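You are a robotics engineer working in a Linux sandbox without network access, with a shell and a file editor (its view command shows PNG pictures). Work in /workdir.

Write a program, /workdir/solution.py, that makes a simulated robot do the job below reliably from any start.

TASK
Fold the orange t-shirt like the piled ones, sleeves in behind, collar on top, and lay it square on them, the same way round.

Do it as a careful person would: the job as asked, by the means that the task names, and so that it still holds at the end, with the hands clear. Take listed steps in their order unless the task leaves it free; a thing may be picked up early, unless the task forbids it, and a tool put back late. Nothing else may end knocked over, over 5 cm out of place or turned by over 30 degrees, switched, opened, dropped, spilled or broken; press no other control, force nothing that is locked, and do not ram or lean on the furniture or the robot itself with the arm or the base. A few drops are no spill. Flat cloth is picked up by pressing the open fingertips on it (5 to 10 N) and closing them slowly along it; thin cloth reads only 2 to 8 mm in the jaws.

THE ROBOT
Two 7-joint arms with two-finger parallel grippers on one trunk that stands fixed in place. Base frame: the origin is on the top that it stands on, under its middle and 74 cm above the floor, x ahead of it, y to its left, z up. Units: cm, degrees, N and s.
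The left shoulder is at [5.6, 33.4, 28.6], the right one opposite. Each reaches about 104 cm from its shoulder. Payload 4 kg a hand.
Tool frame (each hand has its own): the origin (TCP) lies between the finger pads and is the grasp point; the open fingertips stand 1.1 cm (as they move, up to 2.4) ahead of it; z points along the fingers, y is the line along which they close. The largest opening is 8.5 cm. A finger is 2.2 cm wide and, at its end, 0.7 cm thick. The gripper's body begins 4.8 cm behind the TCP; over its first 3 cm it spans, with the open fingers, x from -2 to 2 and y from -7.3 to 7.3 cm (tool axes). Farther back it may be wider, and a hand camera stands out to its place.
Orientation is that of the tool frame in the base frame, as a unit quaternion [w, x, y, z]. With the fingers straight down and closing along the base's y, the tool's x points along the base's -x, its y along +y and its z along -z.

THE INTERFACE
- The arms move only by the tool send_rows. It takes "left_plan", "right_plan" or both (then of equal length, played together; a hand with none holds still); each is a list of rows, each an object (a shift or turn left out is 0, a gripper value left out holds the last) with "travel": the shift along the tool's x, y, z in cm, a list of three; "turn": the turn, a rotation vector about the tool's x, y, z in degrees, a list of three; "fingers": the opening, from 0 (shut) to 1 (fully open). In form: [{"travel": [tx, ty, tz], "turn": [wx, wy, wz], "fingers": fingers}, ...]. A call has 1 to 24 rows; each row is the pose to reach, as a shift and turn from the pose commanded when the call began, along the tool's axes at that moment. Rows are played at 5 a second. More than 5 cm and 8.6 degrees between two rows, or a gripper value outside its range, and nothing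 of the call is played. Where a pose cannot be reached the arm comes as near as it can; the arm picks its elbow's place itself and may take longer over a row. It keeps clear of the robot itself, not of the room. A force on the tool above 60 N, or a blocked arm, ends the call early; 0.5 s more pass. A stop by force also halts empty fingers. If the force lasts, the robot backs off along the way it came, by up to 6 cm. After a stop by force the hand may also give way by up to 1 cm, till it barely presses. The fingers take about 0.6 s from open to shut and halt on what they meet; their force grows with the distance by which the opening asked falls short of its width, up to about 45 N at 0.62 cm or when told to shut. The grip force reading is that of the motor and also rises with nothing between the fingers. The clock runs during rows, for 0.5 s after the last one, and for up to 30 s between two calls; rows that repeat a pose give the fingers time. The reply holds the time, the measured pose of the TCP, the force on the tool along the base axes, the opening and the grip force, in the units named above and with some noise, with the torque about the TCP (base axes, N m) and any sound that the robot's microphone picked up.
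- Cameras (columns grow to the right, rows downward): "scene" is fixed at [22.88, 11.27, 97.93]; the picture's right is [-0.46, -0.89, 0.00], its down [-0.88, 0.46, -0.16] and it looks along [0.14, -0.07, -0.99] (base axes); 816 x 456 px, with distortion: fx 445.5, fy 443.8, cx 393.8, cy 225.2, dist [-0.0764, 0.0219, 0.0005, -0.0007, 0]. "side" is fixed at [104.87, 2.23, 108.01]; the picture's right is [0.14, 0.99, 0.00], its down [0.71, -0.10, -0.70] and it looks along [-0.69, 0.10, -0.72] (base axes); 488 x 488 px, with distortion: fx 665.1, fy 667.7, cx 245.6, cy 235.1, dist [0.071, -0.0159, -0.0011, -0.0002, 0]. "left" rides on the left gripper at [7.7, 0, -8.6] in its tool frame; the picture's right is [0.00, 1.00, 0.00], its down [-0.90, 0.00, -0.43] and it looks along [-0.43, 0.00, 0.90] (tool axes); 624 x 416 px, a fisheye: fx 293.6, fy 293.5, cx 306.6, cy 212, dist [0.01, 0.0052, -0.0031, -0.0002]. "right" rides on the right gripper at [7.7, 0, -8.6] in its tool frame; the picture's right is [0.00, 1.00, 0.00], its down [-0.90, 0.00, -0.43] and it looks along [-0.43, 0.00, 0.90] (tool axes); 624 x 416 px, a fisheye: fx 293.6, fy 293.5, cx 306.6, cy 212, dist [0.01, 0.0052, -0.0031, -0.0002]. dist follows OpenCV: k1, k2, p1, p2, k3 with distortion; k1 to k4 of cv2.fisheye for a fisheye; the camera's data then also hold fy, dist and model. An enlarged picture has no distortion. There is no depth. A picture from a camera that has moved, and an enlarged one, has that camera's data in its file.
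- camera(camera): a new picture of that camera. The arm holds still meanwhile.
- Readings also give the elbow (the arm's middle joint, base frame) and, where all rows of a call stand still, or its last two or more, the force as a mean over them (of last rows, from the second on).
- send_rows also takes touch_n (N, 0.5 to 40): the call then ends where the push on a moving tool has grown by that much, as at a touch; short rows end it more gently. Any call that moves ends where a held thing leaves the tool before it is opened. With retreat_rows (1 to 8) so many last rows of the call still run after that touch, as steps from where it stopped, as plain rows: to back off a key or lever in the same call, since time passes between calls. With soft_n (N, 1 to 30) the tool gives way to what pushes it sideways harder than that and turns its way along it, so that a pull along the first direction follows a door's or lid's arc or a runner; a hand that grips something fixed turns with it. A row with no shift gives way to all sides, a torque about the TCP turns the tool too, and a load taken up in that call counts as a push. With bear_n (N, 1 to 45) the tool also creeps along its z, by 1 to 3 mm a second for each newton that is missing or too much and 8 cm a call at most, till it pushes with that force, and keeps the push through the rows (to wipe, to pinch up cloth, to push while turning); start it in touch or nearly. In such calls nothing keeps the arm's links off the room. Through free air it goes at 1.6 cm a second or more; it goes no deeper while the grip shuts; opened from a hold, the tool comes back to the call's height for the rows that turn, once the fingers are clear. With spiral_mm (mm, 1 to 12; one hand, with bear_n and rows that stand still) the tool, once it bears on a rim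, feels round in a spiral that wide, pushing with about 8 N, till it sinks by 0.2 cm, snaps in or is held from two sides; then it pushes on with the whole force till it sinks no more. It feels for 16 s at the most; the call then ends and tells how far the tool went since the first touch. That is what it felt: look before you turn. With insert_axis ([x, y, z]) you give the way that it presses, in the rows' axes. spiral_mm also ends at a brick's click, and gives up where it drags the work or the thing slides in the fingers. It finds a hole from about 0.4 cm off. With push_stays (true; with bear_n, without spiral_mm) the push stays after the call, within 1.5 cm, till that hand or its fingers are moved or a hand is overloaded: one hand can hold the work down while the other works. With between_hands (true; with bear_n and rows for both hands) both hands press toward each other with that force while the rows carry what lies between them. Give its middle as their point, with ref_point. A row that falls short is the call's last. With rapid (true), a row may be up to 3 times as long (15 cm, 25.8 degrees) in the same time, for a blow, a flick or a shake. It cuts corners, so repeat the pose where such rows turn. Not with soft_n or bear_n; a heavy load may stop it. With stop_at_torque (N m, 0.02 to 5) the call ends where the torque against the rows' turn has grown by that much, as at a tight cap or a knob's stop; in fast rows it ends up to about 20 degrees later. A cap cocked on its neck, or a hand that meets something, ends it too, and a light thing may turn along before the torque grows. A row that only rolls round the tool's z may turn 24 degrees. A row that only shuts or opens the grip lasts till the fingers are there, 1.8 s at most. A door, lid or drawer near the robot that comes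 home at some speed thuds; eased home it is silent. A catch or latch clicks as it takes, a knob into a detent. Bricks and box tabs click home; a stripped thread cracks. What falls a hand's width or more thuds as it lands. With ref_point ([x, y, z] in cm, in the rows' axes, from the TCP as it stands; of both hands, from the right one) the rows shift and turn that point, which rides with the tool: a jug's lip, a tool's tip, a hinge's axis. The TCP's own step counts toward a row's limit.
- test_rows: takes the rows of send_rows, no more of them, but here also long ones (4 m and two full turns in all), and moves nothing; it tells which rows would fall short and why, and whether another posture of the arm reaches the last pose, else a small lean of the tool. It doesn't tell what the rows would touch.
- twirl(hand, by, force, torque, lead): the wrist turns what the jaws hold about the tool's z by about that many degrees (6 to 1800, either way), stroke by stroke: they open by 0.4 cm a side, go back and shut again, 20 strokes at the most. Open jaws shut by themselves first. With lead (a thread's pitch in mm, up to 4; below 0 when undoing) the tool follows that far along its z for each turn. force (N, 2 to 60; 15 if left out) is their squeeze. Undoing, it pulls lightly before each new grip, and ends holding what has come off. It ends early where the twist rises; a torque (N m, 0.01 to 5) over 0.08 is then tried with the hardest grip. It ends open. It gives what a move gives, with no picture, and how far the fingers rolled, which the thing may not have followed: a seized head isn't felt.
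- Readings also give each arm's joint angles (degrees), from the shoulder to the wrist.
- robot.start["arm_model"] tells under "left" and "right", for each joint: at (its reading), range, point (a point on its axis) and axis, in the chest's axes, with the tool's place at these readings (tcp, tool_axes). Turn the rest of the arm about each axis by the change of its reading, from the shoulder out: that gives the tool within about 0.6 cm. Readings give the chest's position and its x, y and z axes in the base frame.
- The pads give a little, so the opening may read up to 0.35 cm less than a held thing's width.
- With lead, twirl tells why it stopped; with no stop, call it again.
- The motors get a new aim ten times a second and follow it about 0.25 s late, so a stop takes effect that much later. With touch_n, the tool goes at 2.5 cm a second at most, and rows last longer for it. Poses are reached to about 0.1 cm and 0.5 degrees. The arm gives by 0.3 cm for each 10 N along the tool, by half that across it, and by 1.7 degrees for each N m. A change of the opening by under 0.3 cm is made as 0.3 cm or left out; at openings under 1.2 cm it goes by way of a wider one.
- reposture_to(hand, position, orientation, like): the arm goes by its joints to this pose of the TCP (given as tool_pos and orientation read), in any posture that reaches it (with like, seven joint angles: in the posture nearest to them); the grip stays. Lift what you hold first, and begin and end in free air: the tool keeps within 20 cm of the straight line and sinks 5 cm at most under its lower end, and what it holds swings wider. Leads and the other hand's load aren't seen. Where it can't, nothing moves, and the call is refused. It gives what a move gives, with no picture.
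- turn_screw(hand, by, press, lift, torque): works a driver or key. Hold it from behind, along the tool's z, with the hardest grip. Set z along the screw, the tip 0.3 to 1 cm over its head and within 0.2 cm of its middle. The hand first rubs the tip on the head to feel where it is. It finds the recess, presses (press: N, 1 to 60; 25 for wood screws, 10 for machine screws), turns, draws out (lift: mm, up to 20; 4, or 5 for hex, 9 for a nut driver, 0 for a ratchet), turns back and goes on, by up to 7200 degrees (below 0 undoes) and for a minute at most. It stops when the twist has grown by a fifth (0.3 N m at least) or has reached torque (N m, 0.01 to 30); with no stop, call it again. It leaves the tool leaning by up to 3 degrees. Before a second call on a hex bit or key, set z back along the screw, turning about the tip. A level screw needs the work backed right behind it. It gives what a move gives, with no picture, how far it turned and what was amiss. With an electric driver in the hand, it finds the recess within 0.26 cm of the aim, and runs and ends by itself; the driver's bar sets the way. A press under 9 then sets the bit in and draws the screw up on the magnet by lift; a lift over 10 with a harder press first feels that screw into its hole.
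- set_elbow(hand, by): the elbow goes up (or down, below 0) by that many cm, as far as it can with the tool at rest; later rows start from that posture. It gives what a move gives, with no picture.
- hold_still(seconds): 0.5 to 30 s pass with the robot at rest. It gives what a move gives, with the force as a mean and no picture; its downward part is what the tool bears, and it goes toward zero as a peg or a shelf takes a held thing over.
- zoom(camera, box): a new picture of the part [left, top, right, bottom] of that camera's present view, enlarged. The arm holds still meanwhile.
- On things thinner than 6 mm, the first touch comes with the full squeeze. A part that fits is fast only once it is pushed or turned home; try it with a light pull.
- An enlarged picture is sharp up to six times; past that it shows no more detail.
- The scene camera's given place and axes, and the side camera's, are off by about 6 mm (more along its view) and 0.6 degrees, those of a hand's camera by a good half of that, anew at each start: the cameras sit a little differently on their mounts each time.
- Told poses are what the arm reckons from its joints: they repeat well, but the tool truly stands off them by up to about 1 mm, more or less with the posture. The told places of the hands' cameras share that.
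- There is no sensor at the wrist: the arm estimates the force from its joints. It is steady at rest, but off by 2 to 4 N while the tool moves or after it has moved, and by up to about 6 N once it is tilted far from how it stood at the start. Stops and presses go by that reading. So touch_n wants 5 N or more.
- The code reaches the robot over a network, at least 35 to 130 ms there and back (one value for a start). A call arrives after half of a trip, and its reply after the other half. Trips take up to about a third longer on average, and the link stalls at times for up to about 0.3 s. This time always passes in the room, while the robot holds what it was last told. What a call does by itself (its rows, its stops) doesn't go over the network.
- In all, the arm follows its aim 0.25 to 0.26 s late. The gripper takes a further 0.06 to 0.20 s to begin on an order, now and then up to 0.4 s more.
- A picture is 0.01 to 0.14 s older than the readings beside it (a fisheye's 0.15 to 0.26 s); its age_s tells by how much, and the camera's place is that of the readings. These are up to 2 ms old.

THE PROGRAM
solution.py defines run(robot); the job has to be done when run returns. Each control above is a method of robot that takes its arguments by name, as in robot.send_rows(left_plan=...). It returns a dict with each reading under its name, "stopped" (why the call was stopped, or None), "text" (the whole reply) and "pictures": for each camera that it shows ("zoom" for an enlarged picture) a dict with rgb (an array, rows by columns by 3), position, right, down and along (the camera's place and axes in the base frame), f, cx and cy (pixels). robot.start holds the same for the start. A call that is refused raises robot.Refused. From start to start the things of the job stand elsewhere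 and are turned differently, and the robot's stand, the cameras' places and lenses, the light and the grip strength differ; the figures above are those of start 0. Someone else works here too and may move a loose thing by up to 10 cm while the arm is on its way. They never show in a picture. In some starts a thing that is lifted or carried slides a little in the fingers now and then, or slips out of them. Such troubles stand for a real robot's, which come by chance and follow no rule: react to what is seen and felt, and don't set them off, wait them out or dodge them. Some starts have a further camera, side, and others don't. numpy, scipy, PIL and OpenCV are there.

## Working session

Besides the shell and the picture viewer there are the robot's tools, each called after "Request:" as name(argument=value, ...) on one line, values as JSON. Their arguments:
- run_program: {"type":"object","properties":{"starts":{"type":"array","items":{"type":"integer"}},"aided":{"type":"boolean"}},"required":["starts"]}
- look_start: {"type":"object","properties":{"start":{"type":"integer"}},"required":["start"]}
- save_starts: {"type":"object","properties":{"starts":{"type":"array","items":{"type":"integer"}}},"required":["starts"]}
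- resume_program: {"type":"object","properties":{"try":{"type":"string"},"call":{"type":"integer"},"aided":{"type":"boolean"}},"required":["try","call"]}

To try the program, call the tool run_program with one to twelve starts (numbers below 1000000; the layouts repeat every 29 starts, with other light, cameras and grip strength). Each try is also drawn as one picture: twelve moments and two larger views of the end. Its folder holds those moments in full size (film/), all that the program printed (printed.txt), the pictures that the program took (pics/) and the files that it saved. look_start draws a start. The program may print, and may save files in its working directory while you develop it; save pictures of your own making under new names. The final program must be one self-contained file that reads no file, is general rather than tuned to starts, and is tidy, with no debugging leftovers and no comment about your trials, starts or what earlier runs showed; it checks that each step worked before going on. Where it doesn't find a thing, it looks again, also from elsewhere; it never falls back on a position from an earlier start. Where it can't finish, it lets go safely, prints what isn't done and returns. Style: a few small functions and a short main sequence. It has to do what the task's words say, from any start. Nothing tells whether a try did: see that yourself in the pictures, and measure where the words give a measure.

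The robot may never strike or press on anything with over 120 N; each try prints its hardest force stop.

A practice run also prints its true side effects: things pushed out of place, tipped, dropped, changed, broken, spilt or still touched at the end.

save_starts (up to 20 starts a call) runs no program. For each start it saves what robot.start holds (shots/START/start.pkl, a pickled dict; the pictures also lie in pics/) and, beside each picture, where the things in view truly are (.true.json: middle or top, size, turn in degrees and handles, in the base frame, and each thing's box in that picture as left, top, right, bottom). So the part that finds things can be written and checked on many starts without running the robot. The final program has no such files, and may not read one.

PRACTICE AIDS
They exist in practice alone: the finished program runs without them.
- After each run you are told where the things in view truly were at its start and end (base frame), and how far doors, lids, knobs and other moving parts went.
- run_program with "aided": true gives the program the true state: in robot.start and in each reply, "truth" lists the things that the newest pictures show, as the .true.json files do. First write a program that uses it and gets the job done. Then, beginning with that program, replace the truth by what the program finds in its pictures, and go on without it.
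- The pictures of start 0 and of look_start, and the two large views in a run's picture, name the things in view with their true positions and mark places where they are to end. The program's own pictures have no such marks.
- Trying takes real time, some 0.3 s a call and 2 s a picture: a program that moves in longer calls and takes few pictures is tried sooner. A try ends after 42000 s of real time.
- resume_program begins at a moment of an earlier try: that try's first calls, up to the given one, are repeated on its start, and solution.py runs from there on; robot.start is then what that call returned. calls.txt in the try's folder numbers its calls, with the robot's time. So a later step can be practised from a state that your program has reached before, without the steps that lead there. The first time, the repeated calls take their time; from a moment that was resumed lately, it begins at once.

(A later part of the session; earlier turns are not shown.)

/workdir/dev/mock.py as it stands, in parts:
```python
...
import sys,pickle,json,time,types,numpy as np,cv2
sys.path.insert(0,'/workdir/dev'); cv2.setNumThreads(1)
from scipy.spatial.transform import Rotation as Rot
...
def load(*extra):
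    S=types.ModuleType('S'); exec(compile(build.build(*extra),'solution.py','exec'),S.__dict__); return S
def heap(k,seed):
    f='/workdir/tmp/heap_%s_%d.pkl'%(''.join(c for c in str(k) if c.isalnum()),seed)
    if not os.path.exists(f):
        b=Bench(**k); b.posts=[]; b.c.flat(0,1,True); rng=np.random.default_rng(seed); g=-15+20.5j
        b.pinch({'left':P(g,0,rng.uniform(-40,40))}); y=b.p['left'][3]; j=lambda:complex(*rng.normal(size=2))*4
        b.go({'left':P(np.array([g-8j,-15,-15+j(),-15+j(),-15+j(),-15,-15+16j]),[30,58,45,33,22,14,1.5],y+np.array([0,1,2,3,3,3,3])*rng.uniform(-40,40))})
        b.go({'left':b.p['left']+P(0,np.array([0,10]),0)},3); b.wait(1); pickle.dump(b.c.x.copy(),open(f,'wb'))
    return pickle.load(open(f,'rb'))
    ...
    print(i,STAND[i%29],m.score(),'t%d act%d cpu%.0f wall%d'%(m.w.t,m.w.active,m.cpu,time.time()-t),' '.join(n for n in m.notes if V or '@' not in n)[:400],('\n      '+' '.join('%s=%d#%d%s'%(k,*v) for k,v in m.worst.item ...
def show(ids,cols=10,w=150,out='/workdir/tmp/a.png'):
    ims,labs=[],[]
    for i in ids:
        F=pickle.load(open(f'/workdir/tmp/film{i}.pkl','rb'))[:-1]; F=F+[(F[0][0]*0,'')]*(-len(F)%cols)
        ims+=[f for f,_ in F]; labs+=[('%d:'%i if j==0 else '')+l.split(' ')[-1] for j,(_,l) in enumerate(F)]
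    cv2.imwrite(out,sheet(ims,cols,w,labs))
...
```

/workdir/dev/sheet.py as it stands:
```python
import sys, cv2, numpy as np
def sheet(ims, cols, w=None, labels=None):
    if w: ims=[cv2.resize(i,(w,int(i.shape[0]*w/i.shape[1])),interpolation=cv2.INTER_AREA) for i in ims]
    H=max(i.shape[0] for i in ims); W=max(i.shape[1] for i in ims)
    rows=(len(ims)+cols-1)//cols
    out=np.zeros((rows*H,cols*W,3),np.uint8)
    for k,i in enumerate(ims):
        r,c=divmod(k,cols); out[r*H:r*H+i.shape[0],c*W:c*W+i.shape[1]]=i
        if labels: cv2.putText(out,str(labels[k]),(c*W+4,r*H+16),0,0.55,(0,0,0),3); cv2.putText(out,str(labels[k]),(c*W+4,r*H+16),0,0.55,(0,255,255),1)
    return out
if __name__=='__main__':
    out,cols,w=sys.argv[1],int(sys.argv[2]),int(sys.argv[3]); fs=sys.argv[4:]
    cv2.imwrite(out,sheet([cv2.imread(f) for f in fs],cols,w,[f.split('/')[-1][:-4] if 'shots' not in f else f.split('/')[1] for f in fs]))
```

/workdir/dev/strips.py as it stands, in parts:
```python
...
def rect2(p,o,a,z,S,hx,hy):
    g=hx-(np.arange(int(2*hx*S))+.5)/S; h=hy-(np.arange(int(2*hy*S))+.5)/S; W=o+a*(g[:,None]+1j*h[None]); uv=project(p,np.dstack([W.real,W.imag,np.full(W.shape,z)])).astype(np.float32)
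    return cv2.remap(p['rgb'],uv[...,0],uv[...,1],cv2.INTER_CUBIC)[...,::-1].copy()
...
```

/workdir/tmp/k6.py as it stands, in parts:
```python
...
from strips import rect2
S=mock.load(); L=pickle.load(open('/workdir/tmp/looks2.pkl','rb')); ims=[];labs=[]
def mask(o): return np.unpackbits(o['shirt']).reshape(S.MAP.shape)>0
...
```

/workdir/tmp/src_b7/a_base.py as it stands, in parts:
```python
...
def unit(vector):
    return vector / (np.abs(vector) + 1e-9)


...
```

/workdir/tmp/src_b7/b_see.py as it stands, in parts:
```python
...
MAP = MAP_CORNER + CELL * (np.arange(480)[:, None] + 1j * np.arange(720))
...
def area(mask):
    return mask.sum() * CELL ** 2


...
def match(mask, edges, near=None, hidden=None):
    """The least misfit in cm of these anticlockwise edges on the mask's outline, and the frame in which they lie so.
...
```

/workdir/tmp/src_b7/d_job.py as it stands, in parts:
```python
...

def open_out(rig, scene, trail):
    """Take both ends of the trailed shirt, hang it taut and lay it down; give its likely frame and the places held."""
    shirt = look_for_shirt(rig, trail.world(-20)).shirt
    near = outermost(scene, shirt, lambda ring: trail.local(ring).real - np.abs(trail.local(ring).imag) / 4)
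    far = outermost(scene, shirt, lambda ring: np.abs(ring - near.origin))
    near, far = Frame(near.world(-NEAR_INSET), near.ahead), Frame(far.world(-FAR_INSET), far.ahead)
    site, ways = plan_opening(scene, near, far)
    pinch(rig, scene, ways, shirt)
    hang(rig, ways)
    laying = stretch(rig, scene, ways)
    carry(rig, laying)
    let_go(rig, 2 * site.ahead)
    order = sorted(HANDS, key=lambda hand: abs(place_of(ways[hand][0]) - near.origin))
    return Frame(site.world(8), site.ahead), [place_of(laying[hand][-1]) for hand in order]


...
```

```bash
cd /workdir && cat > tmp/k9.py <<'EOF'
"""Openings that do not show the skirt: picture with the hands' line on top, truth corners and best upper match."""
import sys,pickle,os; sys.path.insert(0,'/workdir/dev'); sys.path.insert(0,'/workdir/tmp')
import mock,cam,numpy as np,cv2
from sheet import sheet
from strips import rect2
S=mock.load(); L=pickle.load(open('/workdir/tmp/looks2.pkl','rb')); ims=[];labs=[]
def mask(o): return np.unpackbits(o['shirt']).reshape(S.MAP.shape)>0
L=[o for o in L if o['op']=='open_out' and o['m']['skirt'][0]>=.74][int(sys.argv[1]):int(sys.argv[2])]
K=5.5
for o in L:
    r=o['m']; m=mask(o); h=o['hands']; mid=(h[0]+h[1])/2; a=S.unit(h[0]-h[1])*1j
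    if ((S.MAP[m].mean()-mid)/a).real>0: a=-a
    c=mid-14*a; im=rect2(cam.load(o['f']),c,a,.5,K,22,29)
    def P(z): q=(np.asarray(z)-c)/a; return np.int32(np.c_[29-q.imag,22-q.real]*K)
    own=np.array([complex(*p[:2]) for p in o['own']])
    for p,t in zip(P(np.r_[own,complex(*o['neck'][:2])]),'HHSSN'): cv2.putText(im,t,(int(p[0])-5,int(p[1])+5),0,.5,(255,0,0),2)
    for p in P(h): cv2.circle(im,tuple(map(int,p)),4,(0,0,0),1)
    cv2.putText(im,'s%.2f u%.2f w%.0f A%.0f'%(r['skirt'][0],r['upper'][0],abs(h[0]-h[1]),S.area(m)),(1,235),0,.5,(0,0,0),1)
    ims.append(im); labs.append(o['run'].replace('start','')+' '+os.path.basename(o['f'])[:3])
cv2.imwrite('/workdir/tmp/a.png',sheet(ims,5,None,labs))
EOF
grep -n "def rect2" -A8 dev/strips.py; python3 tmp/k9.py 0 20
```

```text
16:def rect2(p,o,a,z,S,hx,hy):
17-    g=hx-(np.arange(int(2*hx*S))+.5)/S; h=hy-(np.arange(int(2*hy*S))+.5)/S; W=o+a*(g[:,None]+1j*h[None]); uv=project(p,np.dstack([W.real,W.imag,np.full(W.shape,z)])).astype(np.float32)
18-    return cv2.remap(p['rgb'],uv[...,0],uv[...,1],cv2.INTER_CUBIC)[...,::-1].copy()
19-if __name__=='__main__':
20-    rows=[]; S=6.5
21-    for run in sys.argv[1:]:
22-        ims=[]; K=looks(run); T=[k for k in K if re.match('tuck_sides|fold_and_pile',k[0]) and k[2]][-3:]
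23-        for (w,f,fr),hy in zip(T,(27,27,14)): ims.append(grid(rect2(load(f),fr[0]-20.5*fr[1],fr[1],.6,S,24,hy),S,24,hy,(9.45,-9.45)))
24-        M=[k for k in K if 'misplace' in k[0] or 'inspect' in k[0]]
```

View /workdir/tmp/a.png

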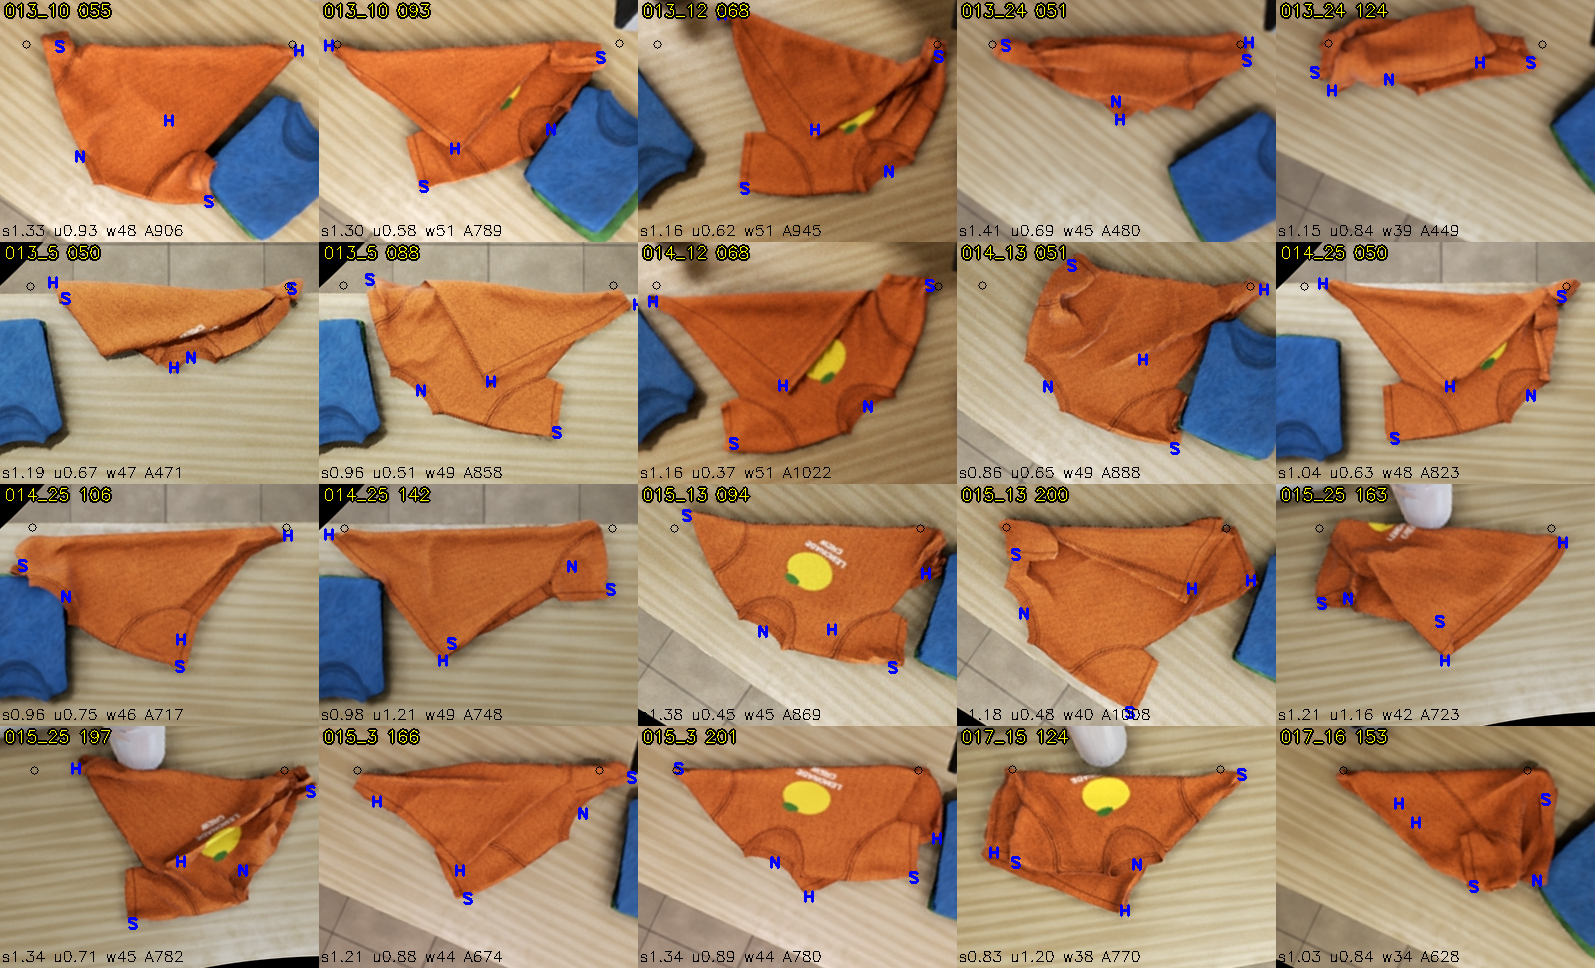

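```bash
cd /workdir && python3 tmp/k9.py 20 40
```

```text
(no output)
```

View /workdir/tmp/a.png

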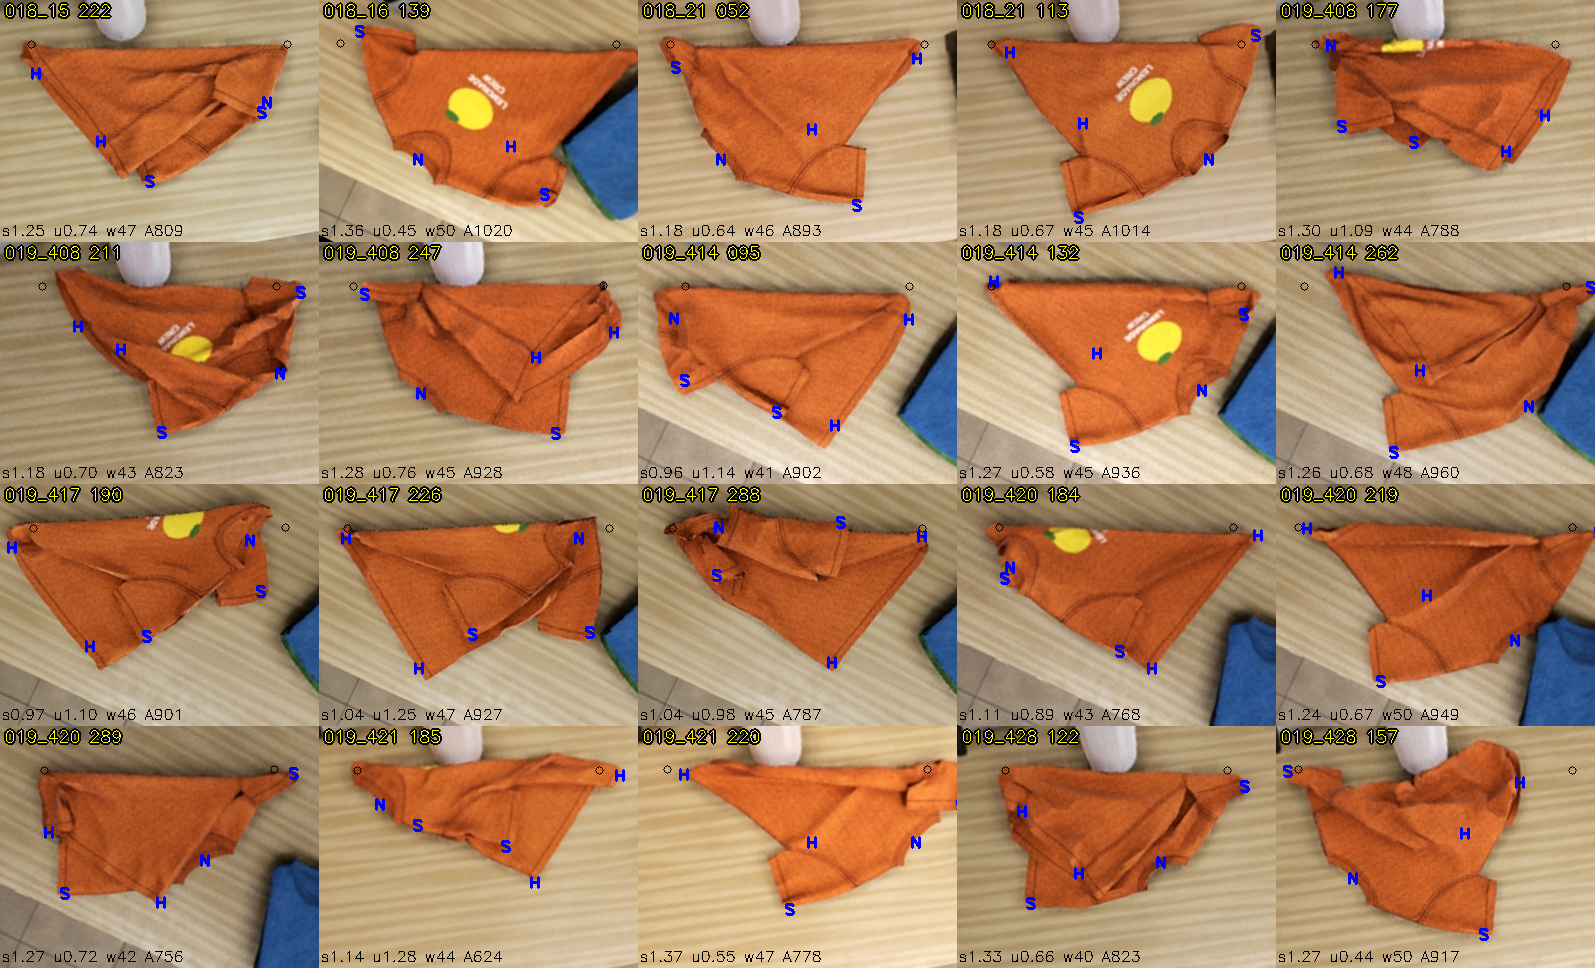

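```bash
cd /workdir && for d in runs/01[3-9]_*; do grep -B6 "PRINT Setback: the shirt has slipped" $d/log.txt | grep -v "TRUTH\|match\|site" | sed -E 's/ q\[[^]]*\]//g' | cut -c1-260 | sed "s#^#$(basename $d) #"; done
```

```text
018_start21 114 t226.7 w3367 open_out/pinch/press_and_close  | l [26.5,-17.2,0.7,-91,-0.1,-0.2] F[-0,-0,2] w0.28 ff5 | r [26.8,-52.5,0.4,-79.5,-1.4,9.6] F[1,0,3] w0.44 ff24
018_start21 115 t231.1 w3473 open_out/hang/carry  | l [51.9,-19.1,35,-100.3,11.3,-19.3] F[-2,0,1] w0.24 ff3 | r [45.9,-53.9,34.9,-100,-0.3,10] F[1,1,-3] w0.4 ff24
018_start21 118 t234.7 w3554 lay_flat/open_out/stretch  | l [53,-13,35,-100.1,11.4,-19.2] F[-1,2,0] w0.08 ff0 | r [44.8,-60.1,34.8,-100.1,-0.3,9.8] F[0,1,-4] w0.4 ff24 !! stopped in row 2 (left hand): TOUCH li 
018_start21 119 t235.8 w3578 lay_flat/open_out/stretch 
018_start21    PRINT Setback: the shirt has slipped from the fingers
019_start414 31 t67.0 w677 open_out/pinch/press_and_close  | l [29.6,17.8,0.7,-106.7,4.6,14.9] F[0,0,3] w0.31 ff3 | r [12.7,-14.3,0.5,59.7,-8.5,-14.4] F[-2,0,5] w0.39 ff22
019_start414 32 t71.6 w790 open_out/hang/carry  | l [61,16.9,35,-110.1,8.6,5.1] F[0,-0,-1] w0.29 ff2 | r [48.5,-17.1,34.9,70,-5.1,-8.6] F[-0,1,1] w0.39 ff22
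019_start414 35 t74.4 w859 lay_flat/open_out/stretch  | l [62.3,20.6,34.9,-110.2,8.5,4.8] F[1,-1,-1] w0.0 ff18 | r [47.2,-20.9,34.9,70,-5.2,-8.6] F[-0,-0,-0] w0.39 ff21 !! stopped in row 2 (left hand): TOUCH li 
019_start414 36 t75.5 w886 lay_flat/open_out/stretch 
019_start414    PRINT Setback: the shirt has slipped from the fingers
019_start420 213 t390.7 w5384 open_out/pinch/press_and_close  | l [27.8,28.3,1.7,-75.2,-5.3,20.3] F[1,2,3] w0.36 ff6 | r [24.2,-7.9,0.3,85.1,-0.8,-7.1] F[-2,-0,4] w0.36 ff30
019_start420 214 t395.4 w5502 open_out/hang/carry  | l [61,14.6,34.9,-110,8.7,4.8] F[1,-0,-1] w0.36 ff6 | r [48.4,-19.7,35,70.4,0.3,-10.2] F[-0,0,2] w0.36 ff30
019_start420 217 t398.0 w5568 lay_flat/open_out/stretch  | l [62.1,17.5,34.8,-110.2,8.5,4.5] F[1,1,-0] w0.16 ff0 | r [47.4,-22.6,35,70.4,0.4,-9.9] F[1,-3,0] w0.36 ff30 !! stopped in row 2 (left hand): TOUCH li 
019_start420 218 t399.1 w5589 lay_flat/open_out/stretch 
019_start420    PRINT Setback: the shirt has slipped from the fingers
019_start428 54 t115.2 w1366 open_out/pinch/press_and_close  | l [22.8,-11.6,0.6,-67,0,-0.2] F[1,1,4] w0.32 ff5 | r [34.5,-48.9,0.2,-76.3,-1.6,6.8] F[-1,2,5] w0.43 ff24
019_start428 55 t119.8 w1476 open_out/hang/carry  | l [52.3,-17.1,34.8,-100,11.3,-19] F[0,-2,-1] w0.23 ff3 | r [45.5,-55.9,34.9,-100.1,0,0] F[-2,1,0] w0.43 ff24
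019_start428 58 t122.9 w1552 lay_flat/open_out/stretch  | l [53.3,-11.2,34.8,-100,11.3,-19.1] F[1,0,-0] w0.0 ff19 | r [44.4,-61.8,35,-100.1,0,0] F[1,1,-1] w0.43 ff24 !! stopped in row 2 (left hand): the held thing left the tool; the commanded pose is now the measured one 
019_start428 59 t124.0 w1574 lay_flat/open_out/stretch 
019_start428    PRINT Setback: the shirt has slipped from the fingers
```

```bash
cd /workdir && python3 dev/brief.py $(ls runs | grep -E "^01[5-9]_") 2>&1 | grep -E "^==|too little|moved|held up|did not get" | cut -c1-200 | grep -B1 -v "^==" | grep -v "^--"; python3 dev/brief.py $(ls runs | grep -E "^01[5-9]_") 2>&1 | grep -oE "(draw_out|open_out|spread|tuck|pile_up) [lr]" | cut -d' ' -f1 | sort | uniq -c
```

```text
== 015_start13
30 t59 [] open_out l(28,22,1)0.27 r(26,-16,0)0.43 taut43 ->l(22,28) r(14,-13) <the shirt has been moved> 
== 015_start25
 <a hand was held up> ->l(27,-12) r(23,-2) 
== 015_start3
 <a hand was held up> 
== 018_start15
 <Setback: a hand did not get to its place> 
 <Setback: a hand was held up> ->l(10,-46) r(37,-46) 
 <Setback: a hand did not get to its place> 
130 t269 [0.67] tuck l(32,0,4)0.0 r(44,-33,0)0.2 <Setback: the fingers caught too little cloth> ->l(32,0) r(44,-32) 
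140 t288 [0.80] tuck l(32,-1,4)0.0 r(44,-32,0)0.49 <Setback: the fingers caught too little cloth> ->l(32,-1) r(44,-32) 
150 t307 [1.07] tuck l(32,-2,4)0.0 r(44,-32,0)0.53 <Setback: the fingers caught too little cloth> ->l(32,-2) r(44,-32) <Setback: the shirt is out of shape> 
== 019_start408
 <Setback: a hand was held up> ->l(33,-22) <Setback: the shirt is out of shape> 
== 019_start414
274 t504 [0.70 0.69 0.34 1.34] spread l(44,23,4)0.0 r(40,-3,0)0.29 <Setback: the fingers caught too little cloth> ->l(44,23) r(40,-3) 
== 019_start417
221 t407 [] open_out l(37,17,0)0.0 r(24,-19,1)0.36 <Setback: the fingers caught too little cloth> ->l(37,17) r(24,-19) 
== 019_start420
120 t222 [] spread l(51,36,5)0.39 r(45,26,5)0.0 <Setback: the fingers caught too little cloth> ->l(51,36) r(45,26) 
== 019_start421
123 t224 [] spread l(27,21,5)0.0 r(22,10,5)0.08 <Setback: the fingers caught too little cloth> ->l(27,21) r(22,10) 
== 019_start428
30 t67 [] open_out l(23,-10,0)0.16 r(34,-48,0)0.65 <Setback: the fingers caught too little cloth> ->l(23,-10) r(34,-48) 
     80 draw_out
     75 open_out
     22 pile_up
     73 spread
     53 tuck
```

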